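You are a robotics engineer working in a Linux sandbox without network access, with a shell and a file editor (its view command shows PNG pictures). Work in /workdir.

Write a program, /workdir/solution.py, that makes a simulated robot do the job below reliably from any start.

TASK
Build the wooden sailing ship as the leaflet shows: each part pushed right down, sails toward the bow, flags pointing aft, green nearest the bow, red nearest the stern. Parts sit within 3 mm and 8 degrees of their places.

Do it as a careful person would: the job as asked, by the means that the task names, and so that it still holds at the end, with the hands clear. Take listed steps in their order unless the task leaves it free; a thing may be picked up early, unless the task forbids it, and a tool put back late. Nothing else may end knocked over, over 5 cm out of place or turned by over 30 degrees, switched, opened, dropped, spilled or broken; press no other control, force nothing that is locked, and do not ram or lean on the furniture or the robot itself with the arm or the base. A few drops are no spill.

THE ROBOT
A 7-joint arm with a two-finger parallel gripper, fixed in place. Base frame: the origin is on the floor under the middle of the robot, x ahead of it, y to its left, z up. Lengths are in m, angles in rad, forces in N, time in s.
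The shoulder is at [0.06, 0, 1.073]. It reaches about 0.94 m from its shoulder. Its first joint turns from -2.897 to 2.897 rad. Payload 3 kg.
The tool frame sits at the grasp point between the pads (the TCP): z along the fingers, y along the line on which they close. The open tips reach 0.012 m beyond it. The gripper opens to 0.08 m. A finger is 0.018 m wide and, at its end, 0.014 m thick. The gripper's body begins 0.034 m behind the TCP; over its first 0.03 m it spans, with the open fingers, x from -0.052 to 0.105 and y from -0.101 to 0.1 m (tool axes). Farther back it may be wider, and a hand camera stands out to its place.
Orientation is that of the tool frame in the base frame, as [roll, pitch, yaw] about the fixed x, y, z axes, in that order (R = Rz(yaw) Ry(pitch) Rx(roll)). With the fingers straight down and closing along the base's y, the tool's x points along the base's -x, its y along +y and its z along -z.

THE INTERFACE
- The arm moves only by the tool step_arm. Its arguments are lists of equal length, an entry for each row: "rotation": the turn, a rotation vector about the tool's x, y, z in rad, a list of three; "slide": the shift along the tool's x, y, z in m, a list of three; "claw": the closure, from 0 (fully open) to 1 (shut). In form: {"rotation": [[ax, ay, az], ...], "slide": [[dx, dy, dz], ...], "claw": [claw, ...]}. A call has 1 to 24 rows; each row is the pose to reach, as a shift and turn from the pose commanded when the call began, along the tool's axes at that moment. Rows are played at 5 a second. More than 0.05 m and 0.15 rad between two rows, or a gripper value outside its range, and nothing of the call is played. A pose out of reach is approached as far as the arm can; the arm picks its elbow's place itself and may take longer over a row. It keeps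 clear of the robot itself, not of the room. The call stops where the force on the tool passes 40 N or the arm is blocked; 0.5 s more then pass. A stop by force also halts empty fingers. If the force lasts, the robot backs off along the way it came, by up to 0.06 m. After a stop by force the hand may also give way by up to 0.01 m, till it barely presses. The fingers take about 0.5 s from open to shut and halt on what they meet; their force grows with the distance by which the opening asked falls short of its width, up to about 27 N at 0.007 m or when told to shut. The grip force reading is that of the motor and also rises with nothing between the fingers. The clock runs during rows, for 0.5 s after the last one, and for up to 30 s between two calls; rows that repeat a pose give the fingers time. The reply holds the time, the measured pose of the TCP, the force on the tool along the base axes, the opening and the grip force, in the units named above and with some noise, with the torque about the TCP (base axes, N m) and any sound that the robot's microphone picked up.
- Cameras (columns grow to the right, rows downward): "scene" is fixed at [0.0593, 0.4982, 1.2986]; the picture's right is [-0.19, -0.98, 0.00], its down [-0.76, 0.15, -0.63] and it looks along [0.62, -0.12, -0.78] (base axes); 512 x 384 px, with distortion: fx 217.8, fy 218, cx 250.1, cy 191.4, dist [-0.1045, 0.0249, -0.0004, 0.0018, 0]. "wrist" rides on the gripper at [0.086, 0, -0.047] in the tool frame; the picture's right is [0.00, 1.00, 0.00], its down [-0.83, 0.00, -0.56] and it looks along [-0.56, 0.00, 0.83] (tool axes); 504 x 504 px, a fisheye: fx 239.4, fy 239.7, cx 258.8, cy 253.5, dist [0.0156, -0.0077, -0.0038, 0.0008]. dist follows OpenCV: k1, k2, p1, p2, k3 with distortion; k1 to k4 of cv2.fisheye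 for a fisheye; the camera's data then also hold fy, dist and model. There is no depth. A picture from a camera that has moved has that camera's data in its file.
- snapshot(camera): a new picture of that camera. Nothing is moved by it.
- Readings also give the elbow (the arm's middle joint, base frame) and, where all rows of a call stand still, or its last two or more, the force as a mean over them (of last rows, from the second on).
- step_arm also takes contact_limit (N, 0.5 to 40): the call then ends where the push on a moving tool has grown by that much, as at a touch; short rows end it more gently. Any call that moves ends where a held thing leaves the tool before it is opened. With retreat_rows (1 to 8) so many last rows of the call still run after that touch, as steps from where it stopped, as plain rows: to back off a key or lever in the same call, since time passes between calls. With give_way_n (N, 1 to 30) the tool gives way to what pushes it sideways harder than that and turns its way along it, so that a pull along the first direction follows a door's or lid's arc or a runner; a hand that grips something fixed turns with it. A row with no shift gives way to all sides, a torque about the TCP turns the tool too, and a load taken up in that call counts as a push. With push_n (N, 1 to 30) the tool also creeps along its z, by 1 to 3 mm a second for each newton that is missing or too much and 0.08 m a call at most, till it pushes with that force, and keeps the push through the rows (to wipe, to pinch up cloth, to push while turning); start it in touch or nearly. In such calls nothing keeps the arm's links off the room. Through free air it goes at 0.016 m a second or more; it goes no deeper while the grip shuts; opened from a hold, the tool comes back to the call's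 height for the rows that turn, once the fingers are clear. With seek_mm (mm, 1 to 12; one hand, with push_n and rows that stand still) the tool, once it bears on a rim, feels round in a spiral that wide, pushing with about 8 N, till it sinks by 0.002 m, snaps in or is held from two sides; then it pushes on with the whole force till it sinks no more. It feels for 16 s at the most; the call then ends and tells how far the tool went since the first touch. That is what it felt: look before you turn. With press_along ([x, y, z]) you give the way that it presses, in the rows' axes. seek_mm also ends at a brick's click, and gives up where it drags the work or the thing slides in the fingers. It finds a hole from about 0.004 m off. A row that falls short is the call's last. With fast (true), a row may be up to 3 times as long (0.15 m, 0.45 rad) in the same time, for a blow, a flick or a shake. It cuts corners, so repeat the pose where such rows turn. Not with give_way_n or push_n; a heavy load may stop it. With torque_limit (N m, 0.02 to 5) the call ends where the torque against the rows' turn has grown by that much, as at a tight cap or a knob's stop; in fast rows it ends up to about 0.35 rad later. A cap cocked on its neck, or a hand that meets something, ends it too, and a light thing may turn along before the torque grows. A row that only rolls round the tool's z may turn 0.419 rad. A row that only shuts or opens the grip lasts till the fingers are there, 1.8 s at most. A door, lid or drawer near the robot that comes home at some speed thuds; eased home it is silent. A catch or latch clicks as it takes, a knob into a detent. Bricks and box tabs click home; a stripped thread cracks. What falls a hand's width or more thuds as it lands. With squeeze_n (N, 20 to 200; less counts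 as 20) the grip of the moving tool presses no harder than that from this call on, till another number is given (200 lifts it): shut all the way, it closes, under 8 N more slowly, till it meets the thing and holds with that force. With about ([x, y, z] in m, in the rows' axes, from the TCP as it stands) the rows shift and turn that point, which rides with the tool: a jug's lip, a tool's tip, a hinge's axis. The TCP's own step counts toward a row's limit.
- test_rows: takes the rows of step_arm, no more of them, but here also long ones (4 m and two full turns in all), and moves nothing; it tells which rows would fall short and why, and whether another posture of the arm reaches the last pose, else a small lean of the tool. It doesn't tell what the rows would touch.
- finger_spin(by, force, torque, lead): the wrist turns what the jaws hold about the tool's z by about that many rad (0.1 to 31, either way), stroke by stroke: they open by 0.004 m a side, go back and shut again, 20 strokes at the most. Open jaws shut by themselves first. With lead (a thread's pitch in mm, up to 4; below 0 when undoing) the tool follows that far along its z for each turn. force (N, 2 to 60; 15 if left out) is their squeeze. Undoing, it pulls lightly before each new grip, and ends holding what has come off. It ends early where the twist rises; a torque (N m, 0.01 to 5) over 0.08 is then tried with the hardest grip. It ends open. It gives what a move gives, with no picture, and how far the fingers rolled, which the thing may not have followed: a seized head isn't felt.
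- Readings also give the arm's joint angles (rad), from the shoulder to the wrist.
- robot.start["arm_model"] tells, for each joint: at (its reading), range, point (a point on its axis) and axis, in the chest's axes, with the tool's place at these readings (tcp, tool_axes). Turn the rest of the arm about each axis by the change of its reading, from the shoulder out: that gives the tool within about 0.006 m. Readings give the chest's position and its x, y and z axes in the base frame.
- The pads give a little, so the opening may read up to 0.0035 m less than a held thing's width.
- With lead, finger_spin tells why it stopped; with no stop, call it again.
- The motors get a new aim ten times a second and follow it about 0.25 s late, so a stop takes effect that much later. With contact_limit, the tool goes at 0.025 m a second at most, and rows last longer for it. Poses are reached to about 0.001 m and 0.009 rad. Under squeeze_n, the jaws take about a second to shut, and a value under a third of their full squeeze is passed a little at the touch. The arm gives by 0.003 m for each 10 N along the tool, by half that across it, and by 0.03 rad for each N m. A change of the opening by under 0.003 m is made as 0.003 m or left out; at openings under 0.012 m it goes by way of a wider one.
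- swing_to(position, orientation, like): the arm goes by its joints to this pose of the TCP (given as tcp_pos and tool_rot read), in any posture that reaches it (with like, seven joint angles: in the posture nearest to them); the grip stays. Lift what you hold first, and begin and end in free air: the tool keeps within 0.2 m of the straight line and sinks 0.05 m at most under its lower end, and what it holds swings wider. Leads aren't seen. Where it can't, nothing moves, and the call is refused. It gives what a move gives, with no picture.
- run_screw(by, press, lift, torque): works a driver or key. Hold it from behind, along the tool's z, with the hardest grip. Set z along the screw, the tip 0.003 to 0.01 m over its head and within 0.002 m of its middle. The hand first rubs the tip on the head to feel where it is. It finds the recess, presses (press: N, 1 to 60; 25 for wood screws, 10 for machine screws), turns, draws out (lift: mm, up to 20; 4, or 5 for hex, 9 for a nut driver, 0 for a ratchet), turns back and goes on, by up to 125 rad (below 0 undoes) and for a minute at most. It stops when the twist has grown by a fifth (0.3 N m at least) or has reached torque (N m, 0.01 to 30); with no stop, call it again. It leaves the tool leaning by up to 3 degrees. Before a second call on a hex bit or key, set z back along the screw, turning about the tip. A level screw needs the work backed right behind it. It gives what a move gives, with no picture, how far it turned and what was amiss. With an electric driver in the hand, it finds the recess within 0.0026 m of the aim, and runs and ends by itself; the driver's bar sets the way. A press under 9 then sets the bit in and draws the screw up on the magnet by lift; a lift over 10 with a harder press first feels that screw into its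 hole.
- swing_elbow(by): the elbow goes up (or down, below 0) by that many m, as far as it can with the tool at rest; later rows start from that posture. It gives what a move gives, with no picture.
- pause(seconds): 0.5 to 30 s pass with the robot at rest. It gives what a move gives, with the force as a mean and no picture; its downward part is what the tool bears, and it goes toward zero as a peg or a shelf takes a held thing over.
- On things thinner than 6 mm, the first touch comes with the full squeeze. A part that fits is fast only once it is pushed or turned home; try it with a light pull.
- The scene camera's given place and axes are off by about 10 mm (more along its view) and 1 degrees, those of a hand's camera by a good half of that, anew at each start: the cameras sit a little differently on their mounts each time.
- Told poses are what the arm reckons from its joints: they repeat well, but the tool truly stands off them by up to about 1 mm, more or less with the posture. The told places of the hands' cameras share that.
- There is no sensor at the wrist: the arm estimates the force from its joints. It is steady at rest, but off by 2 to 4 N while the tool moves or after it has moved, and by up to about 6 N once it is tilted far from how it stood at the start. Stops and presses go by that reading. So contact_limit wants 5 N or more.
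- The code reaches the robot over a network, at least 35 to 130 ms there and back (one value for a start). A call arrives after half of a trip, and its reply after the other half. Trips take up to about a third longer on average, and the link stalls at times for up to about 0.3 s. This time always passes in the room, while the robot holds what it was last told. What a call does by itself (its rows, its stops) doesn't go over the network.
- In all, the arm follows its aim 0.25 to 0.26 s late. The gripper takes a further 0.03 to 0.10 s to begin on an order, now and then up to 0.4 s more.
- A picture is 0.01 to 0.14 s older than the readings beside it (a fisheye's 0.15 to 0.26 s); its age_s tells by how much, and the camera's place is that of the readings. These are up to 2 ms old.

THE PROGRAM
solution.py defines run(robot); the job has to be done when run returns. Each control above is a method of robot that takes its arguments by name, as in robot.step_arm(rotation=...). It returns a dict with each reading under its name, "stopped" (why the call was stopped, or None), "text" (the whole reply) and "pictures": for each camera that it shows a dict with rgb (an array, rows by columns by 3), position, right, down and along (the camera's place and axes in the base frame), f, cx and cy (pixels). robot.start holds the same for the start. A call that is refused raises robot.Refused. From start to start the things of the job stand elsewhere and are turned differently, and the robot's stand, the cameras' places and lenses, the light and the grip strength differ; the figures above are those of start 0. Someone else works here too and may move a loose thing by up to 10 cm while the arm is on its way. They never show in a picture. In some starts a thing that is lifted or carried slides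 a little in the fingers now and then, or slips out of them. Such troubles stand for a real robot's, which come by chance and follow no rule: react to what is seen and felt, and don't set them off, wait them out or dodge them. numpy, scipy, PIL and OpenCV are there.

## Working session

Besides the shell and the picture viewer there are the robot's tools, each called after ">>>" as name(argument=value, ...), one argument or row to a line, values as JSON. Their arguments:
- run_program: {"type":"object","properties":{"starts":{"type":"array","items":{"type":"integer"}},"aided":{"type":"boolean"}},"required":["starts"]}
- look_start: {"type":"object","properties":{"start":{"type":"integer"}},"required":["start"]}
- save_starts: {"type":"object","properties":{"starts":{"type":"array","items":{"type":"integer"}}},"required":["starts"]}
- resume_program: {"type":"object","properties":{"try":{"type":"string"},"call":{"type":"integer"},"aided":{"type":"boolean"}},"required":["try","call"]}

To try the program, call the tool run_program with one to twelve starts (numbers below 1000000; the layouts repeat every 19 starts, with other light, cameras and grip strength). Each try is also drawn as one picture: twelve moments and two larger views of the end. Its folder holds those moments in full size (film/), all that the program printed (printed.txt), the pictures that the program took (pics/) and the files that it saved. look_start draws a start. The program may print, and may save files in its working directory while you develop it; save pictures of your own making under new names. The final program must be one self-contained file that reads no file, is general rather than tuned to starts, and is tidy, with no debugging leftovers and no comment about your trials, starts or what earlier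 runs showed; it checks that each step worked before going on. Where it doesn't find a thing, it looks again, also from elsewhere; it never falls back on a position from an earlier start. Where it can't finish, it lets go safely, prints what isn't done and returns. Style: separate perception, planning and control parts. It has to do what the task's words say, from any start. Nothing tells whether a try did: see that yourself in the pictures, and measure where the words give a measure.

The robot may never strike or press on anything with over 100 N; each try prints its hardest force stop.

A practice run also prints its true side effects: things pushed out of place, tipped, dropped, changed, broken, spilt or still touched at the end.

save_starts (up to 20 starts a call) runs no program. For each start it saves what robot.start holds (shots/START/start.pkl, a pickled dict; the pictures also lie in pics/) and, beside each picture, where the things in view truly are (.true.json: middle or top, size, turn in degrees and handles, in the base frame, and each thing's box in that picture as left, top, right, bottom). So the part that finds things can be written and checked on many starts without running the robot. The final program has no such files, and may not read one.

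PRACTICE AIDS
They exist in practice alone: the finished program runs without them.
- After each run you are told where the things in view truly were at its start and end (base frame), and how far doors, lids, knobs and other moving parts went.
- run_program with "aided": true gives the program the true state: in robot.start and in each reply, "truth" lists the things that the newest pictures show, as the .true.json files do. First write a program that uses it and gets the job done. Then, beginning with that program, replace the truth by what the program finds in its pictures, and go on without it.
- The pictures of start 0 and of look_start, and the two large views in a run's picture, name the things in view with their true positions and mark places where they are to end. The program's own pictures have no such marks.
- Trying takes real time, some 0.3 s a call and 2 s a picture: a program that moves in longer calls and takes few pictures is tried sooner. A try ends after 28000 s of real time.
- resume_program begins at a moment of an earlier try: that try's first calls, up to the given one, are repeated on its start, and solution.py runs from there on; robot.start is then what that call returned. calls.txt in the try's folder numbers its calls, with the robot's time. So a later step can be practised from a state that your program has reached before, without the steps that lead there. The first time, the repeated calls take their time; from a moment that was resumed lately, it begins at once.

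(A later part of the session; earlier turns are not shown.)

```bash
cd /workdir && cat src/c_cam.py src/d_fit.py src/e3_track.py
```

```text
# =============================================================================
# Perception: pictures
# =============================================================================

# Per material: ranges of log brightness against the bench, of hue in degrees and of saturation.
TONES = {BENCH: ((-0.5, 9), (-999, 999), (-9, 0.085)), PINE: ((-1.5, 9), (45, 69), (0.22, 0.9)),
         TEAK: ((-9, 9), (28, 60), (0.17, 9)), CLOTH: ((-1.3, 9), (57, 85), (0.09, 0.32)),
         DARK: ((-9, -0.7), (-999, 999), (-9, 0.35)), YELLOW: ((-9, 9), (64, 88), (0.3, 9)),
         RED: ((-9, 9), (-12, 16), (0.17, 9)), GREEN: ((-9, 9), (125, 215), (0.12, 9))}
TONE_BLUR = (0.35, 8, 0.06)


def material_map(rgb):
    """For each pixel, how well it fits each material (0 to 255), whatever the light and the colour cast."""
    logs = np.log(rgb + 6)
    glaring = (rgb > 245).any(2) & (rgb > 215).all(2)
    pale = ~glaring & (logs[..., 2] > np.percentile(logs[::4, ::4, 2], 93) - 0.45)
    tone = cv2.transform(logs, np.array([[1 / 3, 1 / 3, 1 / 3], [1, -1, 0], [0, 1, -1]]))
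    light, warm, green = cv2.split(tone - np.median(tone[pale][::7], 0))
    saturation = np.hypot(warm, green) * ~glaring
    plain = ((saturation < 0.05) & (light > -0.8)).astype(np.float32)
    light -= cv2.blur(plain * light, (41, 41)) / (cv2.blur(plain, (41, 41)) + 0.03)
    measures = light, (np.degrees(np.arctan2(green, warm)) + 90) % 360 - 90, saturation
    fits = np.empty(light.shape + (len(TONES),), np.uint8)
    for material, ranges in TONES.items():
        margins = [np.minimum(m - low, high - m) / blur for m, (low, high), blur in zip(measures, ranges, TONE_BLUR)]
        fits[..., material] = 255 * np.clip(np.minimum.reduce(margins) + 0.5, 0, 1)
    return fits


def camera_pose(picture):
    axes = np.array([picture["right"], picture["down"], picture["along"]], float).T
    return pose(Rotation.from_matrix(axes).as_matrix(), picture["position"])


class View:
    """A picture of the hand's fisheye camera, with the tool's pose and opening at that moment."""

    mount_error = np.eye(4)

    def __init__(self, picture, tool, opening):
        self.told, self.tool, self.opening = camera_pose(picture), tool, opening
        self.focal = np.array([picture["f"], picture["fy"]], np.float32)
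        self.centre = np.array([picture["cx"], picture["cy"]], np.float32)
        self.dist = np.array(picture["dist"], np.float32)
        self.rgb = np.asarray(picture["rgb"])
        self.smooth = cv2.GaussianBlur(self.rgb.astype(np.float32), (0, 0), 0.55)
        self.hand = fingers_at(tool, opening) + [Body(PALM_FRONT, tool)]
        self._mask_made_for = None

    @property
    def camera(self):
        return self.told @ View.mount_error

    @property
    def eye(self):
        return self.camera[:3, 3]

    def materials(self):
        return material_map(self.smooth)

    def lens(self):
        """The pixels inside the lens's circle."""
        inside = np.zeros(self.rgb.shape[:2], np.uint8)
        cv2.circle(inside, np.round(self.centre).astype(int), int(1.05 * self.focal[0]), 1, -1)
        return np.pad(inside[4:-4, 4:-4], 4) > 0

    @property
    def mask(self):
        """The pixels that show the room rather than the hand."""
        if self._mask_made_for is not View.mount_error:
            hand = cv2.dilate(self.covered_by(self.hand).astype(np.uint8), np.ones((5, 5)))
            self._mask, self._mask_made_for = self.lens & (hand == 0), View.mount_error
        return self._mask

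    @property
    def bare(self):
        """The pixels that surely show the bare bench."""
        return self.mask & (cv2.erode(np.ascontiguousarray(self.materials[..., BENCH]), np.ones((3, 3))) > 150)

    def covered_by(self, bodies):
        """The pixels in which the bodies appear."""
        covered = np.zeros(self.rgb.shape[:2], np.uint8)
        for body in bodies:
            for solid in body.shape.solids:
                local = apply(inverse(self.camera) @ body.pose, solid.wire)
                local = local[local[:, 2] > 0.1 * np.linalg.norm(local, axis=1)]
                if len(local) > 2:
                    ring = local[cv2.convexHull((local[:, :2] / local[:, 2:]).astype(np.float32), returnPoints=False)[:, 0]]
                    fine = np.linspace(ring, np.roll(ring, -1, 0), 8, endpoint=False, axis=1).reshape(-1, 3)
                    cv2.fillPoly(covered, [np.round(self.pixels(fine) * 8).astype(np.int32)], 1, shift=3)
        return covered > 0

    def pixels(self, local):
        """Pixel of points that are given in the camera's own frame."""
        radius = np.sqrt(local[..., 0] ** 2 + local[..., 1] ** 2) + 1e-9
        angle = np.arctan2(radius, local[..., 2])
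        square, k = angle * angle, self.dist
        scale = angle * (1 + square * (k[0] + square * (k[1] + square * (k[2] + square * k[3])))) / radius
        return local[..., :2] * scale[..., None] * self.focal + self.centre

    def project(self, points):
        return self.pixels(apply(inverse(self.camera).astype(points.dtype), points))

    def index(self, points):
        """Rows and columns of the pixels at which points appear."""
        pixels = (self.project(points) + 0.5).astype(np.int32)
        return pixels[..., 1].clip(0, self.rgb.shape[0] - 1), pixels[..., 0].clip(0, self.rgb.shape[1] - 1)

    def shows(self, points):
        """Whether points are inside the picture and not behind the hand."""
        at = self.index(points)
        shown = self.mask[at]
        close = np.flatnonzero(~shown & self.lens[at] & (np.linalg.norm(points - self.eye, axis=1) < 0.16))
        for body in self.hand if len(close) else ():
            close = close[~body.hides(self.eye, points[close], 0.8 * MM)]
        shown[close] = True
        return shown


def sample(image, pixels):
    """Values of an image between its pixels; zero outside of it."""
    flat = pixels.reshape(-1, 2).astype(np.float32)
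    padded = np.resize(flat, (len(flat) // 1024 + 1, 1024, 2))
    values = cv2.remap(image, padded, None, cv2.INTER_LINEAR)
    return values.reshape((-1,) + image.shape[2:])[:len(flat)].reshape(pixels.shape[:-1] + image.shape[2:])


# =============================================================================
# Perception: fitting shapes to the edges in pictures
# =============================================================================

def visible_edges(view, body, others):
    """Points and tangents, in the body's frame, of the edges that the view should show."""
    shape, eye = body.shape, view.camera[:3, 3]
    own_eye = apply(inverse(body.pose), eye)
    rays = unit(own_eye - shape.edge_points)
    left, right = np.sum(shape.edge_left * rays, 1), np.sum(shape.edge_right * rays, 1)
    keep = np.flatnonzero(((left > 0) != (right > 0)) | (shape.edge_sharp & (np.minimum(left, right) > 0.25)))
    outward = unit(shape.edge_left[keep] + shape.edge_right[keep])
    lifted = shape.edge_points[keep] + 0.3 * MM * rays[keep] + 0.02 * MM * outward
    keep = keep[~shape.hides(own_eye, lifted, -0.05 * MM)]
    keep = keep[view.shows(apply(body.pose, shape.edge_points[keep]))]
    for other in others:
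        if other is not body and len(keep):
            keep = keep[~other.hides(eye, apply(body.pose, shape.edge_points[keep]), 0.5 * MM)]
    return shape.edge_points[keep], shape.edge_tangents[keep]


class EdgeMatch:
    """Model edge points in one view, each with the picture's edges that lie across it within reach pixels."""

    def __init__(self, view, body, others, reach):
        self.view, self.body = view, body
        self.points, tangents = visible_edges(view, body, others)
        start = view.project(apply(body.pose, self.points))
        along = view.project(apply(body.pose, self.points + MM * tangents)) - start
        lengths = np.linalg.norm(along, axis=1)
        along = unit(along)
        self.across = along[:, ::-1] * (1, -1)
        self.origin = np.sum(start * self.across, 1)
        steps = np.arange(-reach - 1.0, reach + 1.1, 0.5)
        line = start[:, None] + steps[:, None] * self.across[:, None]
        profile = sum(sample(view.smooth, line + k * along[:, None]) for k in (-0.9, 0, 0.9)) / 3
        slope = np.linalg.norm(profile[:, 2:] - profile[:, :-2], axis=2)
        shade = np.linalg.norm(profile[:, 2:] + profile[:, :-2], axis=2).mean(1, keepdims=True) / 2
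        before, here, after = slope[:, :-2], slope[:, 1:-1], slope[:, 2:]
        peak = (here > before) & (here >= after)
        self.places = steps[2:-2] + 0.25 * np.where(peak, (after - before) / (2 * here - before - after + 1e-6), 0)
        contrast = here / (0.06 * shade + 3.0)
        self.strength = peak * contrast ** 4 / (1 + contrast ** 4) * contrast ** 0.3
        self.weight = np.minimum(lengths * body.shape.spacing / MM / 3, 1)

    def terms(self, tolerance):
        """World points, pixels per metre of their motion, offsets to the matched edges, and weights."""
        world = apply(self.body.pose, self.points)
        pixels = self.view.project(world[:, None] + 0.1 * MM * np.eye(4)[:, 1:])
        across = np.sum(pixels * self.across[:, None], 2)
        offsets = self.places + (self.origin - across[:, 0])[:, None]
        merit = self.strength / (1 + (offsets / tolerance) ** 2) ** 2
        best = np.arange(len(world)), merit.argmax(1)
        return world, (across[:, 1:] - across[:, :1]) / (0.1 * MM), offsets[best], np.minimum(merit[best], 1) * self.weight

    def support(self):
        """How much of the model's outline the picture confirms, and how much was in view."""
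        return self.terms(1.2)[3].sum(), self.weight.sum()


def twist_jacobian(world, gradient, pivot):
    return np.concatenate([gradient, np.cross(world - pivot, gradient)], 1)


def fit(body, views, others=(), reaches=(5, 3, 2), spread=(5 * MM,) * 3 + (0.2,) * 3, axes=None):
    """Moves the body onto its edges in the views and returns the share of its outline that is confirmed.

    spread tells how far the pose may be off: three shifts and three turns, along the given axes.
    """
    first, pivot = body.pose, body.middle
    basis = np.kron(np.eye(2), np.eye(3) if axes is None else axes)
    stiffness = basis @ np.diag(1 / np.square(spread)) @ basis.T
    for reach in reaches:
        matches = [EdgeMatch(view, body, others, reach) for view in views]
        for tolerance in (reach, 0.7 * reach, 0.5 * reach):
            world, gradient, offset, weight = (np.concatenate(x) for x in zip(*[m.terms(tolerance) for m in matches]))
            J = twist_jacobian(world, gradient, body.middle)
            drift = np.r_[body.middle - pivot, turn_vector(body.pose[:3, :3] @ first[:3, :3].T)]
            step = np.linalg.solve((J.T * weight) @ J + stiffness, (J.T * weight) @ offset - stiffness @ drift)
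            body.pose = nudged(body.pose, step, body.middle)
    confirmed, seen = np.sum([m.support() for m in matches], 0)
    return confirmed / (seen + 3)


def calibrate(hull, views, others=()):
    """Finds how the camera truly sits on the hand, from views of the hull that differ in turn and tilt."""
    damping = np.diag(1 / np.square([0.02] * 3 + [0.05] * 3 + [0.01] * 3 + [0.02] * 3))
    standing = np.diag(1 / np.square([np.inf, np.inf, 0.1 * MM, 0.01 * DEG, 0.01 * DEG] + [np.inf] * 7))
    for reach in (9, 7, 5, 4, 3, 2, 2):
        matches = [EdgeMatch(view, hull, others, reach) for view in views]
        for tolerance in (reach, 0.7 * reach, 0.5 * reach):
            amiss = np.r_[0, 0, hull.pose[2, 3] - BENCH_Z, np.cross(EZ, hull.pose[:3, 2]), np.zeros(6)]
            normal, rhs = damping + standing, -standing @ amiss
            for match in matches:
                world, gradient, offset, weight = match.terms(tolerance)
                camera = match.view.camera
                by_mount = -twist_jacobian(apply(inverse(camera), world), gradient @ camera[:3, :3], 0)
                J = np.concatenate([twist_jacobian(world, gradient, hull.pose[:3, 3]), by_mount], 1)
                normal += (J.T * weight) @ J
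                rhs += (J.T * weight) @ offset
            step = np.linalg.solve(normal, rhs)
            hull.pose = nudged(hull.pose, step[:6])
            View.mount_error = View.mount_error @ pose(turn(step[9:]), step[6:9])
    confirmed, seen = np.sum([m.support() for m in matches], 0)
    return confirmed / seen




# =============================================================================
# Perception: keeping track of things that are known
# =============================================================================

def share_in_view(body, view, others):
    points = body.skin[:80]
    shown = view.shows(points)
    for other in others:
        shown &= ~other.hides(view.eye, points)
    return shown.mean()


def at_rest(thing):
    """The nearest pose in which the part can stay on the bench or in a rack, or None if there is none near."""
    slots = {place[2] for rack in RACKS for kind, place in rack.slots if kind is thing.kind}
    rests = [T for T, _ in thing.kind.rests] + [pose(None, EZ * height * MM) for height in slots]
    poses = [come_to_rest(thing.kind, thing.pose, rest) for rest in rests]
    misfits = [max(apart / (5 * MM), angle / (9 * DEG)) for apart, angle in (gap(at, thing.pose) for at in poses)]
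    return poses[np.argmin(misfits)] if min(misfits) < 1 else None


def refitted(thing, views, others, rng=None):
    """The part as the views show it, at rest if that fits them. With rng, other turns and places nearby are tried too."""
    others = [other for other in others if other is not thing]
    best = settle(Thing(thing.kind, thing.pose), views, others, spread=(3 * MM,) * 3 + (0.08,) * 3)
    if rng:
        variant = best_variant(thing, views, others, rng, 2 if best.merit > 0.55 else 12)
        best = variant if variant.merit > best.merit + 0.03 else best
    if (rest := at_rest(best)) is not None:
        resting = settle(Thing(thing.kind, rest), views, others, (3, 2), (2 * MM, 2 * MM, 0.5 * MM, 0.003, 0.003, 0.1))
        best = resting if resting.merit > best.merit - 0.05 else best
    return best


class Hold:
    """A part between the pads; at is its pose in the tool's frame."""

    def __init__(self, thing, tool, opening):
        self.kind, self.opening = thing.kind, opening
        self.at = self.anchor = inverse(tool) @ thing.pose
        self.merit = self.first_merit = 0.0

    @property
    def grasp(self):
        return Grasps([inverse(self.at)], [self.opening + 0.5 * MM], [0.0])

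    def body(self, tool=np.eye(4)):
        return Thing(self.kind, tool @ self.at)

    def pinched(self, pinches, at):
        """The poses that the part takes from this one if the pads lie flat on one of the pinches."""
        for block, axis in blocks(pinches):
            side = at[:3, axis] * np.sign(at[1, axis])
            if side[1] > 0.6 and abs(np.ptp(block[axis]) - self.opening - 0.5 * MM) < 2.5 * MM:
                flat = nudged(at, np.r_[0, 0, 0, turn_vector(aligning(side, EY))], apply(at, block.mean(1)))
                yield shifted(flat, -EY * apply(flat, block.mean(1)))

    @property
    def square(self):
        return any(gap(at, self.at)[1] < 4 * DEG for at in self.pinched(self.kind.pinches, self.at))

    def fitted(self, at, view, others, play):
        """The fit from this pose; play tells how far the part may have slid between the pads."""
        flat = any(gap(other, at)[1] < DEG for other in self.pinched(self.kind.pinches, at))
        spread = np.multiply(play, (MM, 0.3 * MM, 0.4 * MM, 0.005, 0.03, 0.005)) if flat else (2 * MM, 2 * MM, MM, 0.1, 0.1, 0.2)
        return settle(Thing(self.kind, view.tool @ at), [view], others, spread=spread, axes=view.tool[:3, :3])

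    def adopt(self, view, thing):
        self.at, self.merit = inverse(view.tool) @ thing.pose, thing.merit

    def find(self, view, others):
        """Finds how the part came to lie as the fingers shut."""
        flat = list(self.pinched(self.kind.pinches, self.at))
        guesses = flat if flat and gap(flat[0], self.at)[1] < 12 * DEG else flat + [*self.pinched(self.kind.ends, self.at), self.at]
        self.anchor = max(guesses, key=lambda at: self.fitted(at, view, others, 1).merit)
        self.follow(view, others)
        self.first_merit = self.merit

    def follow(self, view, others):
        """Fits the part anew; if it has slid, it is looked for further down between the pads."""
        best = self.fitted(self.anchor, view, others, 1)
        if best.merit < max(0.45, self.first_merit - 0.15) or gap(best.pose, view.tool @ self.anchor)[0] > 1.5 * MM:
            down = unit(-view.tool[2, :3] * (1, 0, 1))
            guesses = [nudged(self.anchor, np.r_[down * way * MM + EX * aside * MM, EY * angle * DEG], np.zeros(3))
                       for way, aside, angle in itertools.product((0, 2, 4, 7, 10), (-3, 0, 3), (-12, 0, 12))]
            slid = max((self.fitted(at, view, others, 2) for at in guesses), key=lambda thing: thing.merit)
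            log("  slid?", "%.2f %.2f" % (best.merit, slid.merit), show(inverse(view.tool @ self.anchor) @ slid.pose))  #DBG
            if slid.merit > best.merit + 0.05:
                best, self.anchor = slid, inverse(view.tool) @ slid.pose
        self.adopt(view, best)
```

```bash
cd /workdir && cat src/j_arm.py src/k_look.py
```

```text
# =============================================================================
# Control: the arm
# =============================================================================

class Trouble(Exception):
    """Something did not go as planned."""


class FellShort(Trouble):
    """The arm did not come to where it was sent."""


class Stuck(Exception):
    """The job cannot be finished."""


class Arm:
    """Moves the tool. Rows count from the commanded pose, which is therefore kept track of as aim."""

    FULL_OPENING = 0.08
    FAST, STEADY, GENTLE, SLOW = 0.045, 0.02, 0.01, 0.005  # lengths of rows

    def __init__(self, robot):
        self.robot = robot
        self.read(robot.start)
        self.aim, self.closure = self.tool, 1 - min(self.opening / self.FULL_OPENING, 1)
        self.mount = inverse(self.tool) @ camera_pose(robot.start["pictures"]["wrist"])
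        self.loaded = False

    def read(self, reply):
        self.tool = pose(Rotation.from_euler("xyz", reply["tool_rot"]).as_matrix(), reply["tcp_pos"])
        self.joints, self.opening = np.array(reply["joint angles"]), reply["gripper_width"]
        self.reply = reply  #DBG

    def play(self, poses, **options):
        """Goes through the poses; tells whether it came to the last one without being stopped."""
        for first in range(0, len(poses), 20):
            some = np.array(poses[first:first + 20])
            rows = inverse(self.aim) @ some
            reply = self.robot.step_arm(rotation=turn_vector(rows[:, :3, :3]).tolist(), slide=rows[:, :3, 3].tolist(),
                                        claw=[self.closure] * len(rows), **options)
            self.read(reply)
            sound(reply)  #DBG
            if reply["stopped"]:
                if "as much as was asked" not in reply["stopped"]: log("STOP", reply["stopped"], show(self.tool))  #DBG
                self.aim = self.tool
            else:
                self.aim = some[-1]
            if self.loaded and self.opening < 1.5 * MM:
                self.loaded = False
                raise Trouble("the part slipped out of the fingers")
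            if reply["stopped"]:
                return False
        return True

    def rows(self, poses, step):
        """Evenly spaced rows from the commanded pose through these poses."""
        poses = [self.aim, *poses]
        times = np.cumsum([0] + [max(apart / step, angle / 0.135) + 1e-6 for apart, angle in map(gap, poses, poses[1:])])
        places = np.interp(np.linspace(0, times[-1], int(times[-1]) + 2)[1:], times, np.arange(len(poses)))
        return [between(poses[k], poses[k + 1], place - k) for place in places for k in [min(int(place), len(poses) - 2)]]

    def follow(self, poses, step):
        """Moves through free air along the poses and comes to rest."""
        if not self.play(self.rows(poses, step) + [poses[-1]] * (2 if step > self.STEADY else 1)):
            raise Trouble("the arm was stopped on its way")
        apart, angle = gap(self.aim, self.tool)
        if apart > 3 * MM or angle > 0.025:
            log("SHORT", round(apart, 4), round(angle, 3), self.joints)  #DBG
            self.aim = self.tool
        if apart > 10 * MM or angle > 0.08:
            raise FellShort("the arm fell short")

    def corrected(self, goal):
        """The pose to command so that the tool truly comes to a goal nearby."""
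        return goal @ inverse(self.tool) @ self.aim

    def move(self, goal, step=STEADY):
        self.follow([self.corrected(goal)], step)

    def feel(self, goal, force):
        """Moves straight to the goal, but stops where it meets this force; tells whether it came there."""
        return self.play(self.rows([self.corrected(goal)], self.SLOW), contact_limit=force)

    def open(self, width):
        self.loaded, self.closure = False, 1 - min(width / self.FULL_OPENING, 1)
        self.play([self.aim] * 2)

    def shut(self):
        self.closure = 1.0
        self.play([self.aim] * 3)

    def raise_elbow(self):
        self.read(self.robot.swing_elbow(by=0.2))
        self.aim = self.tool

    def look(self):
        reply = self.robot.snapshot(camera="wrist")
        picture = reply["pictures"]["wrist"]
        self.tool = camera_pose(picture) @ inverse(self.mount)
        keep(self, reply)  #DBG
        return View(picture, self.tool, self.opening)


# =============================================================================
# Control: going places and looking
# =============================================================================

class Scout:
    """Takes the hand over the things on the bench, and keeps the scene up to date with what the camera shows."""

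    def __init__(self, arm, kin, scene):
        self.arm, self.kin, self.scene = arm, kin, scene
        self.rng = np.random.default_rng(0)
        self.hold = None
        self.suspects = []  # places near which a thing has gone missing

    def travel(self, goal):
        """Takes the hand to the goal, or as near above it as is safe; tells whether that is within reach."""
        arm = self.arm
        for last_try in (False, True):
            poses = route(self.kin, self.scene.obstacles(), arm.aim, arm.joints, goal, self.hold and self.hold.body())
            if poses is None:
                return False
            if gap(poses[0], arm.aim)[0] > 2 * MM:
                arm.move(poses[0])
            if last_try or self.kin.elbow_sag(arm.joints) > 0.02:
                log("  elbow", arm.joints)  #DBG
                arm.raise_elbow()
            try:
                arm.follow(poses, arm.FAST)
                return True
            except FellShort:
                if last_try:
                    return False

    def look(self):
        view = self.arm.look()
        if self.hold:
            self.hold.follow(view, self.scene.things)
        return view

    def tour(self, goals):
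        return [self.look() for goal in goals if self.travel(goal)]

    def camera_at(self, eye, yaw, dip):
        """The tool's pose in which the camera is at the eye and looks toward yaw, down by dip."""
        along, right = level(yaw) * np.cos(dip) - EZ * np.sin(dip), level(yaw + np.pi / 2)
        return pose(np.array([right, np.cross(along, right), along]).T, eye) @ inverse(self.arm.mount)

    def within_reach(self, eye, reach=0.68):
        outward = (eye - self.kin.shoulder) * (1, 1, 0)
        return eye - unit(outward) * max(0, np.linalg.norm(outward) - reach)

    def both_sides(self, tool):
        """Views from either side of a pose of the tool, or from the pose itself where those are out of reach."""
        side = 0.04 * unit(tool[:3, 1] * (1, 1, 0))
        side *= np.sign((self.arm.tool[:3, 3] - tool[:3, 3]) @ side) or 1
        views = self.tour([shifted(tool, side), shifted(tool, -side)])
        return views if len(views) == 2 else views + self.tour([tool])

    def around(self, centre, height=0.21):
        """Views of a place from all sides."""
        yaw = heading(centre - self.kin.shoulder)
        places = [(-0.14, 0), (-0.05, 0.12), (0.08, 0.08), (0, 0), (0.08, -0.08), (-0.05, -0.12)]
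        eyes = [self.within_reach((*centre[:2], BENCH_Z + height) + turn(EZ * yaw) @ (x, y, 0), 0.72) for x, y in places]
        return self.tour(self.camera_at(eye, yaw, np.clip(np.arctan2(height, (centre - eye) @ level(yaw)), 56 * DEG, 80 * DEG)) for eye in eyes)

    def find_ship(self):
        """Finds the bench and the hull, and from the hull how the camera sits on the hand."""
        scene = self.scene
        for angles in ((0, 40, 80), (100, 60, 20, -20), (-40, 10, 50, 120)):
            angles = sorted(np.multiply(angles, DEG), reverse=heading(self.arm.tool[:3, 3]) > 40 * DEG)
            views = self.tour(self.camera_at(0.42 * level(angle) + 1.13 * EZ, angle, 68 * DEG) for angle in angles)
            scene.bench = find_bench(views, self.rng)
            scene.hull = find_hull(views, scene.bench, self.rng)
            if scene.hull:
                along, across, _ = apply(inverse(scene.bench), scene.hull.pose[:3, 3])
                scene.fixtures = [Thing(LEAFLET, scene.bench @ pose(None, (along + x, across + 0.11, 0))) for x in (-0.2, 0.2)]
                View.mount_error = np.eye(4)
                support = calibrate_on(scene.hull, self.tour(self.hull_viewpoints()), self.rng)
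                log("hull %.2f" % support, show(scene.hull.pose), show(View.mount_error))  #DBG
                if support > 0.6:
                    return
        raise Stuck("the hull was not found")

    def hull_viewpoints(self):
        for yaw, dip, x in ((-90, 65, -0.03), (-45, 75, 0.02), (0, 56, -0.03), (0, 80, 0.04), (45, 75, -0.07), (90, 65, 0), (135, 60, 0), (180, 55, 0)):
            yaw, dip = heading(self.scene.bench[:3, 1]) + yaw * DEG, dip * DEG
            eye = apply(self.scene.hull.pose, (x, 0, 0.076)) - 0.19 * (level(yaw) * np.cos(dip) - EZ * np.sin(dip))
            yield self.camera_at(eye, yaw, dip)

    def sweep(self, shift=0.0):
        """Views of the whole work place, in three rows along the bench."""
        bench = self.scene.bench
        middle, facing = apply(inverse(bench), self.scene.hull.middle)[0], heading(bench[:3, 1])
        places = middle + shift + np.linspace(0.48, -0.48, 7) * (np.sign(apply(inverse(bench), self.arm.tool[:3, 3])[0] - middle) or 1)
        goals = []
        for across, height, dip in ((0.26, 0.28, 66), (0.11, 0.28, 66), (-0.04, 0.23, 56)):
            for eye in (self.within_reach(apply(bench, (along, across, height))) for along in places):
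                goals.append(self.camera_at(eye, facing + np.clip(heading(eye) - facing, -0.5, 0.5) / 2, dip * DEG))
            places = places[::-1]
        return self.tour(goals)

    def survey(self):
        """Finds everything on the bench."""
        scene = self.scene
        self.find_ship()
        views = self.sweep()
        self.follow_ship(nearest_views(views, scene.hull.middle, 4))
        leaflet = find_leaflet(views, scene.bench, scene.hull, self.rng)
        scene.fixtures = [leaflet] if leaflet else scene.fixtures
        volume = self.discover(views, apply(scene.bench, (apply(inverse(scene.bench), scene.hull.middle)[0], 0.26, 0)), (0.66, 0.33))
        scene.clutter = find_clutter(volume, scene.things)

    def discover(self, views, centre, reach, on_deck=False):
        """Looks for the things that are lacking, so far to either side of the centre, along and across the bench."""
        scene = self.scene
        middle = apply(inverse(scene.bench), centre)[:2]
        low, high = np.maximum(middle - reach, (-9, -0.066)), np.maximum(middle + reach, (-9, 0.1))
        volume = Volume(scene.bench, (*low, 0), (*high, 0.15), views, [] if on_deck else scene.ship)
        for thing in scene.things:
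            volume.erase(thing)
        found = find_things(volume, scene.lacking(), views, scene.things, self.rng)
        for thing in found:
            if thing.kind in PARTS:
                thing.pose = squared(thing.kind, refitted(thing, nearest_views(views, thing.middle, 6), scene.things + found).pose)
        scene.add(found)
        log("found", [desc(t) for t in found] if len(found) < 5 else len(found), "lacking", [k.name for k in scene.lacking()])  #DBG
        return volume

    def search(self, centre):
        """Looks round a place for what has been moved or has fallen."""
        log("search", centre)  #DBG
        views = self.around(centre)
        self.audit(views, centre)
        self.suspects = [place for place in self.suspects if np.linalg.norm((place - centre)[:2]) > 0.06]
        for on_deck in (False, True):
            if self.scene.lacking() and (not on_deck or self.scene.hull.clearance(np.array([[*centre[:2], BENCH_Z + 0.05]]))[0] < 0.12):
                self.discover(views, centre, (0.18, 0.18), on_deck)

    def search_everywhere(self):
        scene = self.scene
        views = self.sweep(self.rng.uniform(-0.08, 0.08))
        self.audit(views, scene.hull.middle, np.inf)
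        self.discover(views, apply(scene.bench, (apply(inverse(scene.bench), scene.hull.middle)[0], 0.26, 0)), (0.7, 0.33))

    def lose(self, thing):
        self.scene.remove(thing)
        self.suspects.append(thing.middle)

    def screens(self, views):
        """The things that may hide others in the views."""
        return self.scene.things + ([self.hold.body(view.tool) for view in views[-1:]] if self.hold else [])

    def audit(self, views, centre, reach=0.22):
        """Checks that the things near a place are still where they were; tells whether they all are."""
        present = True
        if np.linalg.norm((self.scene.hull.middle - centre)[:2]) < reach + 0.1:
            present = self.follow_ship(views)
        for thing in self.scene.loose + self.scene.fixtures:
            if thing.kind is not LEAFLET and np.linalg.norm((thing.middle - centre)[:2]) < reach:
                others = [other for other in self.scene.things if other is not thing]
                clear = [view for view in nearest_views(views, thing.middle, 4) if np.linalg.norm(view.eye - thing.middle) < 0.33
                         and share_in_view(thing, view, neighbours(thing, others, 0.12) + self.screens([view])[len(others) + 1:]) > 0.7]
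                if clear:
                    merit = settle(Thing(thing.kind, thing.pose), clear, others, (3, 2), (2 * MM,) * 3 + (0.05,) * 3).merit
                    if merit < 0.35: log("  audit", desc(thing), "%.2f" % merit, len(clear), "%.2f" % np.linalg.norm(clear[0].eye - thing.middle))  #DBG
                    if merit < 0.15:
                        self.lose(thing)
                        present = False
        return present

    def follow_ship(self, views):
        """Fits the hull anew and tells whether it was still near where it had been."""
        scene = self.scene
        others = [thing for thing in self.screens(views) if thing is not scene.hull]
        views = [view for view in views if share_in_view(scene.hull, view, []) > 0.4]
        if not views:
            return True
        hull = settle(Thing(HULL, scene.hull.pose), views, others, spread=(2 * MM,) * 3 + (0.02,) * 3)
        if hull.merit < 0.45 or gap(hull.pose, scene.hull.pose)[0] > 1.5 * MM: log("  hull %.2f" % hull.merit, show(inverse(scene.hull.pose) @ hull.pose))  #DBG
        if hull.merit < 0.25:
            views = self.around(scene.hull.middle, 0.33)
            found = find_hull(views, scene.bench, self.rng, scene.hull.pose)
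            hull = settle(found, views, [], (9, 6, 4, 2), (0.01,) * 3 + (0.05,) * 3) if found else hull
            log("  hull again %.2f" % hull.merit, show(inverse(scene.hull.pose) @ hull.pose))  #DBG
            if hull.merit < 0.25:
                raise Trouble("the hull is not to be seen")
        apart, angle = gap(hull.pose, scene.hull.pose)
        scene.move_ship(hull.pose)
        return apart < 5 * MM and angle < 2 * DEG
```

```bash
cd /workdir && cat src/l_job.py dev/dbg.py dev/build.py dev/common.py
```

```text
# =============================================================================
# Control: the job
# =============================================================================

class Builder:
    ABOVE = 35 * MM  # how far over a part the hand has a last look
    MISSES = np.array([(0, 0), (0, 0), (1, 0), (-1, 0), (0, 1), (0, -1), (2, 0), (-2, 0)]) * 1.1 * MM

    def __init__(self, robot):
        self.arm, self.scene, kin = Arm(robot), Scene(), Kinematics(robot.start)
        self.scout, self.planner = Scout(self.arm, kin, self.scene), Planner(kin, self.scene)
        self.uncovered = []

    def build(self):
        if not resume(self):  #DBG
          self.scout.survey()
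        for seats in STEPS:
            self.fill(seats)

    def fill(self, seats):
        """Does one step of the leaflet."""
        scene, planner = self.scene, self.planner
        prepared, searches = False, 0
        for _ in range(12 + 8 * len(seats)):
            empty = [seat for seat in seats if seat not in scene.seated]
            if not empty:
                return
            try:
                checkpoint(self)  #DBG
                if self.scout.hold:
                    self.lay_down()
                while self.scout.suspects:
                    self.scout.search(self.scout.suspects.pop())
                move = NO_MOVE if prepared else planner.precaution(empty)
                if not move.thing:
                    prepared = True
                    move = planner.next_move([(thing, seat) for seat in empty for thing in scene.loose if thing.kind is seat.kind])
                if move.thing:
                    self.make(move)
                elif searches < 6:
                    searches += 1
                    self.hunt(searches)
                else:
                    break
            except Trouble as trouble:
                log("TROUBLE", trouble)  #DBG
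                self.recover()
        raise Stuck("a part could not be found, taken or fitted")

    def hunt(self, number):
        """Looks for a part that is lacking: under a fallen sail, or else all over the bench."""
        fallen = [thing for thing in self.scene.loose if thing.kind in SAILS and thing.pose[2, 2] < 0.98 and thing not in self.uncovered]
        move = self.planner.next_move([(thing, None) for thing in fallen]) if fallen and number > 1 else NO_MOVE
        if move.thing:
            self.scout.suspects.append(move.thing.middle)
            self.make(move)
        else:
            self.scout.search_everywhere()

    def recover(self):
        arm, scout = self.arm, self.scout
        if scout.hold and not arm.loaded:
            scout.hold = None
            scout.suspects.append(arm.tool[:3, 3])

    def make(self, move):
        log("MOVE", desc(move.thing), "->", move.seat and move.seat.name, "direct" if move.direct else "", "%.1f" % move.cost, "w%.0f tilt %.0f" % (move.stance.width / MM, np.arccos(-move.stance.tool[2, 2]) / DEG))  #DBG
        stance, views = self.approach(move)
        if stance is None:
            return
        if stance.width == 0:
            return self.nudge(move.thing, stance)
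        self.take(move.thing, stance, views)
        hold = self.scout.hold
        stance = move.seat and hold.square and self.planner.seat_site(move.seat, hold.grasp).stance(0)
        if stance and (move.direct or stance.cost < MOVE_COST):
            self.insert(move.seat, stance)
        else:
            self.lay_down(move.seat)

    def approach(self, move):
        """Looks at the part from above. Returns the stance for it as it truly lies, None if the move is off, and the views."""
        thing, scout = move.thing, self.scout
        self.arm.closure = 0.0
        views = scout.both_sides(shifted(move.stance.tool, move.stance.way + 2 * self.ABOVE * EZ))
        if not views:
            self.scene.failures.append(move.stance.tool)
            return None, views
        seen = refitted(thing, views, self.scene.things, scout.rng)
        log("  seen %.2f" % seen.merit, show(inverse(thing.pose) @ seen.pose), off_truth(seen))  #DBG
        if seen.merit < 0.3:
            scout.lose(thing)
            return None, views
        before, thing.pose = thing.pose, squared(thing.kind, seen.pose)
        apart, angle = gap(before, thing.pose)
        if not scout.audit(views, thing.middle) or apart > 6 * MM or angle > 12 * DEG:
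            return None, views
        stance = self.planner.pick_site(thing, grasps=move.stance.grasp).stance(0)
        return (stance if stance and stance.cost < move.stance.cost + 1.5 else None), views

    def close_in(self, stance, opening):
        """Brings the hand down to just before the stance."""
        before = shifted(stance.tool, stance.way if stance.way.any() else self.ABOVE * EZ)
        if not self.scout.travel(before):
            self.scene.failures.append(stance.tool)
            raise Trouble("the place is out of reach")
        self.arm.closure = 1 - min(opening / self.arm.FULL_OPENING, 1)
        self.arm.follow([before], self.arm.STEADY)

    def withdraw(self, stance):
        arm = self.arm
        arm.move(shifted(arm.tool, stance.way if stance.way.any() else self.ABOVE * EZ), arm.GENTLE)

    def take(self, thing, stance, views):
        arm, scene, scout = self.arm, self.scene, self.scout
        self.close_in(stance, stance.width + 2 * PAD_GAP)
        views = views + [arm.look()]
        seen = refitted(thing, views, scene.things)
        if gap(seen.pose, thing.pose)[0] < 3 * MM:
            thing.pose = squared(thing.kind, seen.pose)
        goal = thing.pose @ stance.grasp.poses[0]
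        arrived = arm.feel(goal, 8) or gap(arm.tool, goal)[0] < 2 * MM
        if arrived:
            arm.move(goal)
            seen = refitted(thing, views + [arm.look()], scene.things)
            log("  at part %.2f" % seen.merit, show(inverse(thing.pose) @ seen.pose), "tool", show(inverse(goal) @ arm.tool), arm.reply["force"])  #DBG
            tool = arm.tool
            arm.shut()
        if not arrived or arm.opening < 2 * MM:
            scene.failures.append(stance.tool)
            arm.open(stance.width + 2 * PAD_GAP)
            self.withdraw(stance)
            raise Trouble("the fingers missed the part")
        scene.remove(thing)
        scout.hold, arm.loaded = Hold(seen, tool, arm.opening), True
        arm.move(shifted(arm.tool, 0.02 * EZ), arm.SLOW)
        arm.move(shifted(arm.tool, 0.02 * EZ), arm.GENTLE)
        scout.hold.opening = arm.opening
        scout.hold.find(arm.look(), scene.things)
        log("  held %.2f open %.1f" % (scout.hold.merit, arm.opening / MM), "square" if scout.hold.square else "askew", show(scout.hold.at @ stance.grasp.poses[0]))  #DBG

    def nudge(self, thing, stance):
        self.close_in(stance, 0.0)
        self.arm.feel(stance.tool, 6)
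        self.scene.failures.append(stance.tool)
        self.withdraw(stance)
        self.scout.lose(thing)

    def lay_down(self, seat=None):
        arm, scene, scout = self.arm, self.scene, self.scout
        hold = scout.hold
        stance, rest = self.planner.lay_down(hold.kind, hold.grasp, seat)
        if stance is None:
            raise Stuck("there is no room to put a part down")
        if scout.travel(shifted(stance.tool, self.ABOVE * EZ)):
            if not scout.audit([scout.look()], rest[:3, 3]):
                raise Trouble("things have moved")
        self.close_in(Stance(stance.grasp, stance.tool, stance.joints, np.zeros(3), 0), 0.0)
        arm.feel(shifted(stance.tool, -0.5 * MM * EZ), 5)
        self.let_go(stance)
        thing = Thing(hold.kind, rest)
        scene.add([thing])
        self.uncovered.append(thing)
        views = scout.both_sides(shifted(arm.tool, self.ABOVE * EZ))
        seen = refitted(thing, views, scene.things, scout.rng)
        log("  laid", desc(seen), "%.2f" % seen.merit, show(inverse(thing.pose) @ seen.pose))  #DBG
        if seen.merit < 0.45:
            scout.lose(thing)
        else:
            thing.pose = squared(thing.kind, seen.pose)

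    def let_go(self, stance):
        self.arm.open(self.scout.hold.opening + 2 * PAD_GAP)
        self.scout.hold = None
        self.withdraw(stance)

    def seat_goal(self, seat, near):
        """The tool's pose with the held part right down in the seat, in the turn that is nearest to this pose."""
        return min((at @ inverse(self.scout.hold.at) for at in self.planner.seat_poses(seat)), key=lambda tool: gap(tool, near)[1])

    def fit_base(self, seat, views):
        """Fits what the seat is on to the views."""
        scene = self.scene
        base = scene.seated.get(seat.base, scene.hull)
        others = [thing for thing in self.scout.screens(views) if thing is not base]
        if seat.base:
            seen = settle(Thing(base.kind, base.pose), views, others, (4, 3, 2), (1.5 * MM, 1.5 * MM, 0.5 * MM, 0.01, 0.01, 0.01))
        else:
            seen = Thing(HULL, base.pose)
            seen.merit = fit(seen, views, others, (3, 2), (MM, MM, 0.5 * MM, 0.001, 0.001, 0.01))
        log("  base %.2f" % seen.merit, show(inverse(base.pose) @ seen.pose), "held %.2f" % self.scout.hold.merit, show(self.scout.hold.at @ inverse(self.scout.hold.anchor)))  #DBG
        if seen.merit > 0.25:
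            base.pose = seen.pose

    def insert(self, seat, stance):
        arm, scout = self.arm, self.scout
        hold, clear = scout.hold, seat.depth + 4 * MM
        views = scout.both_sides(shifted(stance.tool, (clear + self.ABOVE) * EZ))
        if not scout.follow_ship(views):
            views = scout.both_sides(shifted(self.seat_goal(seat, stance.tool), (clear + self.ABOVE) * EZ))
        self.fit_base(seat, views)
        if not scout.travel(shifted(self.seat_goal(seat, stance.tool), clear * EZ)):
            raise Trouble("the seat is out of reach")
        for miss in self.MISSES:
            aside = np.array([unit(np.cross(stance.tool[:3, 1], EZ)), unit(stance.tool[:3, 1] * (1, 1, 0))]).T @ miss
            arm.follow([shifted(self.seat_goal(seat, stance.tool), (clear + 0.012) * EZ + aside)], arm.STEADY)
            arm.move(shifted(self.seat_goal(seat, stance.tool), (clear + 0.004) * EZ + aside))
            views = views[:2] + [scout.look()]
            self.fit_base(seat, views)
            goal = shifted(self.seat_goal(seat, stance.tool), aside)
            arm.move(shifted(goal, (clear - 0.001) * EZ))
            log("  above", show(inverse(goal @ hold.at) @ arm.tool @ hold.at))  #DBG
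            if self.press(goal, seat.depth):
                break
            arm.move(shifted(arm.tool, 0.012 * EZ), arm.GENTLE)
        else:
            self.scene.failures.append(stance.tool)
            raise Trouble("the part does not go in")
        self.scene.seated[seat] = Thing(seat.kind, min(self.planner.seat_poses(seat), key=lambda at: gap(at, arm.tool @ hold.at)[1]))
        self.let_go(stance)
        self.confirm(seat, scout.both_sides(shifted(arm.tool, self.ABOVE * EZ)))

    def press(self, goal, depth):
        """Lowers the part, and once it has entered pushes it right down; tells whether it went there."""
        arm = self.arm
        for force in (6, 15, 25):
            arm.feel(shifted(goal, -(2 + force / 2) * MM * EZ), force)
            short = arm.tool[2, 3] - goal[2, 3]
            log("  press", force, "short %.1f" % (short / MM), ((arm.tool - goal)[:2, 3] / MM).round(1), arm.reply["force"], bool(arm.reply["stopped"]))  #DBG
            if short > depth - 3 * MM:
                return False
            if force > 6 and short < 2 * MM:
                return True
        return False

    def confirm(self, seat, views):
        """Checks that the part sits in its seat; if not, it counts as loose again."""
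        scene = self.scene
        self.scout.follow_ship(views)
        part = scene.seated[seat]
        seen = settle(Thing(part.kind, part.pose), views, [thing for thing in scene.things if thing is not part], spread=(2 * MM,) * 3 + (0.04,) * 3)
        apart, angle = gap(seen.pose, part.pose)
        log("  SEATED", seat.name, "%.2f" % seen.merit, show(inverse(part.pose) @ seen.pose), off_truth(part))  #DBG
        if seen.merit < 0.2 or apart > 4 * MM or angle > 10 * DEG:
            del scene.seated[seat]
            self.scout.suspects.append(part.middle)


def run(robot):
    builder = Builder(robot)
    try:
        builder.build()
    except Stuck as reason:
        print(f"Stopped, as {reason}.")
    finally:  #DBG
        checkpoint(builder)  #DBG
    undone = [seat.name for seats in STEPS for seat in seats if seat not in builder.scene.seated]
    print("Not fitted: " + ", ".join(undone) if undone else "The ship is built.")

import os, pickle, time, traceback
np.set_printoptions(suppress=True, linewidth=200)
DEV = dict(calls=0, pics=[], truth=[], states=[], clock=0.0, file=open("log.txt", "w"))


def show(T):
    return "[%s|%s]" % (" ".join("%.1f" % x for x in T[:3, 3] * 1e3), " ".join("%.1f" % x for x in turn_vector(T[:3, :3]) / DEG))


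def log(*words):
    print("%4.0f c%d p%d" % (DEV["clock"], DEV["calls"], len(DEV["pics"])), *words, file=DEV["file"], flush=True)


def desc(f):
    a, r = np.degrees(np.arctan2(-f.pose[2, 0], f.pose[2, 2])), np.degrees(np.arcsin(np.clip(f.pose[2, 1], -1, 1)))
    return f.kind.name + ("" if abs(a) + abs(r) < 8 else " a%d r%d" % (a, r)) + "@%.0f,%.0f" % tuple(f.middle[:2] * 1e3)


def sound(reply):
    DEV["clock"] = reply.get("time_s", DEV["clock"])
    for line in reply["text"].split("\n"):
        if any(w in line for w in ("sound", "heard", "short", "thud", "click")):
            log("  SAYS", line[:200])


def keep(arm, reply):
    DEV["truth"] = reply.get("truth") or []
    DEV["pics"].append(dict(call=DEV["calls"], tool=arm.tool, opening=arm.opening, truth=DEV["truth"], joints=arm.joints))


def off_truth(thing):
    same = [t for t in DEV["truth"] if thing.kind.name in t["name"]]
    if not same:
        return ""
    t = min(same, key=lambda t: np.linalg.norm(thing.middle - t["centre"]))
    return "truth%s yaw%.0f tilt%s" % (((np.array(t["centre"]) - thing.middle) * 1e3).round(0), (t["yaw"] - heading(thing.pose[:3, 0]) / DEG + 180) % 360 - 180, t["tilt"])


class Counted:
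    def __init__(self, robot):
        self.robot, self.start, self.Refused = robot, robot.start, robot.Refused

    def __getattr__(self, name):
        def call(**kw):
            reply = getattr(self.robot, name)(**kw)
            DEV["calls"] += 1
            return reply
        return call


def checkpoint(b):
    sc = b.scene
    if sc.hull is None:
        return
    pack = lambda things: [(t.kind.name, t.pose) for t in things]
    DEV["states"].append(dict(call=DEV["calls"], bench=sc.bench, hull=sc.hull.pose, things=pack(sc.fixtures + sc.loose), clutter=sc.clutter, failures=list(sc.failures),
                              seated={s.name: t.pose for s, t in sc.seated.items()}, mount_error=View.mount_error, mount=b.arm.mount, aim=b.arm.aim, closure=b.arm.closure,
                              suspects=list(b.scout.suspects), holding=bool(b.scout.hold)))
    pickle.dump(dict(states=DEV["states"], pics=DEV["pics"], start=DEV["start"]), open("state.pkl", "wb"))
    log("checkpoint cpu %.0f" % time.process_time())


def resume(b):
    if RESUME is None:
        return False
    s, sc = RESUME["state"], b.scene
    kinds = {k.name: k for k in RACKS + PARTS + [LEAFLET]}
    sc.bench, sc.hull, sc.failures = s["bench"], Thing(HULL, s["hull"]), s["failures"]
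    sc.add([Thing(kinds[n], p) for n, p in s["things"]])
    sc.clutter = s["clutter"]
    sc.seated.update({seat: Thing(seat.kind, s["seated"][seat.name]) for seats in STEPS for seat in seats if seat.name in s["seated"]})
    View.mount_error, b.arm.mount, b.arm.aim, b.arm.closure, b.scout.suspects = s["mount_error"], s["mount"], s["aim"], s["closure"], s["suspects"]
    return True


real_run = run


def run(robot):
    robot = Counted(robot)
    if RESUME is not None:
        robot.start = {**RESUME["start"], **{k: v for k, v in robot.start.items() if k != "pictures"}, "arm_model": RESUME["start"]["arm_model"]}
        DEV["calls"] = RESUME["state"]["call"]
    DEV["start"] = {k: v for k, v in robot.start.items() if k != "pictures"}
    DEV["start"]["pictures"] = {"wrist": {k: v for k, v in robot.start["pictures"]["wrist"].items() if k != "rgb"}}
    log(os.getcwd(), os.cpu_count(), os.path.exists("/workdir/src"))
    try:
        real_run(robot)
    except Exception:
        log(traceback.format_exc())
        print(traceback.format_exc()[-600:])
import sys,glob,pickle,base64,zlib,re
ORDER=['a_geom','b_shape','b2_parts','b3_kinds','c_cam','d_fit','e_find','e2_room','e3_track','f_kin','g_grasp','h_plan','i_moves','j_arm','k_look','l_job']
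def source(): return '\n\n\n'.join(open(f'/workdir/src/{f}.py').read().strip('\n') for f in ORDER)+'\n'
if __name__=='__main__':
    s=source()
    if sys.argv[1:2]==['final']:
        s=''.join(l for l in s.splitlines(True) if not l.rstrip().endswith('#DBG')).replace('          self.scout.survey()','        self.scout.survey()')
    else:
        res='None'
        if len(sys.argv)>2:
            d=pickle.load(open(glob.glob(f'/workdir/runs/{sys.argv[1]}*/state.pkl')[0],'rb'))
            st=[x for x in d['states'] if x['call']==int(sys.argv[2])][0]
            res='pickle.loads(zlib.decompress(base64.b64decode(%r)))'%base64.b64encode(zlib.compress(pickle.dumps(dict(state=st,start=d['start']))))
        s+=open('/workdir/dev/dbg.py').read()+'\nimport zlib, base64\nRESUME = '+res+'\n'
    compile(s,'solution.py','exec'); open('/workdir/solution.py','w').write(s); print(len(s.splitlines()),'lines')
import pickle,glob,sys,time,json
sys.path.insert(0,'/workdir/dev')
for f in ['a_geom','b_shape','b2_parts','b3_kinds','c_cam','d_fit','e_find','e2_room','e3_track','f_kin','g_grasp','h_plan','i_moves']:
    if glob.glob(f'/workdir/src/{f}.py'): exec(compile(open(f'/workdir/src/{f}.py').read(),f'/workdir/src/{f}.py','exec'))
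import view as vw
CAM=pose(Rotation.from_matrix(np.array([[0,1,0],[-0.8275,0,-0.5615],[-0.5615,0,0.8275]]).T).as_matrix(),(0.086,0,-0.047))
def loadv(run,start):
    d=pickle.load(open(f'/workdir/runs/{run:03d}_start{start}/views.pkl','rb')); out=[]
    for x in d['views']:
        v=View(x['pic'],x['tool'],x['opening']); v.tag=x['tag']; v.truth=x.get('truth'); v.joints=x['joints']; out.append(v)
    return out
def loadp(run):
    out=[]
    for p in vw.pics(run)[1:]:
        v=View(p,None,0.08); v.tool=v.told@inverse(CAM); out.append(v)
    return out
def truths(V):
    seen={}
    for v in V:
        for t in v.truth or []: seen[(t['name'],tuple(t['centre']))]=t
    return list(seen.values())
def ortho(v,T,w,h,res):
    a,b=np.meshgrid((np.arange(int(w/res))+.5)*res-w/2,h/2-(np.arange(int(h/res))+.5)*res)
    uv=v.project(apply(T,np.stack([a,b,0*a],-1))).astype(np.float32)
    return cv2.remap(v.rgb,uv,None,cv2.INTER_CUBIC)
def crop(v,c,size,n,pts=(),up=EZ):
    """pinhole crop looking at c; pts: list of (points,color)"""
    e=v.camera[:3,3]; a=unit(c-e); r=unit(np.cross(a,up if abs(a@up)<0.995 else v.camera[:3,1])); u=np.cross(r,a)
    im=vw.bright(ortho(v,pose(np.array([r,u,-a]).T,c),size,size,size/n*0.9999)).copy(); D=np.linalg.norm(c-e)
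    for P,col in pts:
        Q=P-e; k=D/(Q@a)*n/size
        for x,y in zip(Q@r*k+n/2-.5,-(Q@u)*k+n/2-.5):
            if abs(x)<1e4 and abs(y)<1e4: cv2.circle(im,(int(x*16),int(y*16)),12,col,-1,cv2.LINE_AA,4)
    return im
def overlay(v,bodies,c,size,n,col=(0,0,255)):
    return crop(v,c,size,n,[(apply(b.pose,visible_edges(v,b,bodies)[0]),col) for b in bodies])
def shape_fit(make,par,free,items,reaches=(4,3,2,2,1.5),mount=False,spread=None,lam=1.0):
    """items: list of [pose, views, others]; refines par[free] and poses"""
    for reach in reaches:
        sh=make(par); D=[]
        for k in free:
            p2=dict(par); p2[k]+=1e-3; s2=make(p2)
            D.append((s2.edge_points-sh.edge_points)/1e-3 if s2.edge_points.shape==sh.edge_points.shape else 0*sh.edge_points)
        D=np.array(D).reshape(len(free),-1,3) if free else np.zeros((0,len(sh.edge_points),3)); tree=cKDTree(sh.edge_points); n=len(free)+6*len(items)+6
        sp=spread if spread is not None else [.01]*3+[.2]*3
        A=np.diag([lam]*len(free)+list(1/np.square(sp))*len(items)+([1e4]*3+[1e3]*3 if mount else [1e16]*6)); b=np.zeros(n); st=[0,0,0]
        bodies=[Body(sh,it[0]) for it in items]
        for i,(B,it) in enumerate(zip(bodies,items)):
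            for v in it[1]:
                m=EdgeMatch(v,B,it[2],reach)
                if not len(m.points): continue
                w,g,o,wt=m.terms(reach*0.6); idx=tree.query(m.points)[1]
                J=np.zeros((len(w),n)); J[:,:len(free)]=np.einsum('knc,nc->nk',D[:,idx],g@B.pose[:3,:3])
                J[:,len(free)+6*i:len(free)+6*i+6]=twist_jacobian(w,g,B.middle); cam=v.camera
                J[:,-6:]=-twist_jacobian(apply(inverse(cam),w),g@cam[:3,:3],0)
                A+=(J.T*wt)@J; b+=(J.T*wt)@o; st[0]+=(wt*o*o).sum(); st[1]+=wt.sum(); st[2]+=m.weight.sum()
        x=np.linalg.solve(A,b)
        for k,d in zip(free,x): par[k]+=d
        for i,(B,it) in enumerate(zip(bodies,items)): it[0]=nudged(B.pose,x[len(free)+6*i:len(free)+6*i+6],B.middle)
        View.mount_error=View.mount_error@pose(turn(x[-3:]),x[-6:-3])
    sd=np.sqrt(np.diag(np.linalg.inv(A)))
    print('rms %.2f support %.2f'%(np.sqrt(st[0]/st[1]),st[1]/st[2]),' '.join('%s=%.2f(%.2f)'%(k,par[k],s) for k,s in zip(free,sd)))
def show(T): return str((T[:3,3]*1e3).round(2))+' '+str((Rotation.from_matrix(T[:3,:3]).as_euler('xyz')/DEG).round(2))
def tagged(V,t): return [v for v in V if v.tag==t]
def grid(im,T0,res,step=0.01,w=None):
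    h,w=im.shape[:2]; im=im.copy()
    for k in range(-60,61):
        x=int(w/2+(k*step-T0[0])/res); y=int(h/2-(k*step-T0[1])/res)
        if 0<=x<w: cv2.line(im,(x,0),(x,h),(0,0,255) if k else (255,0,0),1); cv2.putText(im,str(int(round(k*step*1000))),(x+2,10),0,0.35,(0,0,0))
        if 0<=y<h: cv2.line(im,(0,y),(w,y),(0,0,255) if k else (255,0,0),1); cv2.putText(im,str(int(round(k*step*1000))),(2,y-2),0,0.35,(0,0,0))
    return im
def og(v,T,c,w,h,res,step=0.01):
    im=vw.bright(ortho(v,T@pose(None,(*c,0)),w,h,res)); return cv2.addWeighted(im,0.75,grid(im,c,res,step),0.25,0)
def upright_at(x,y,yaw,z=0.74): return pose(turn(EZ*yaw*DEG),(x,y,z))
XZ=pose(np.array([EX,EZ,-EY]).T); YZ=pose(np.array([EY,EZ,EX]).T)
```

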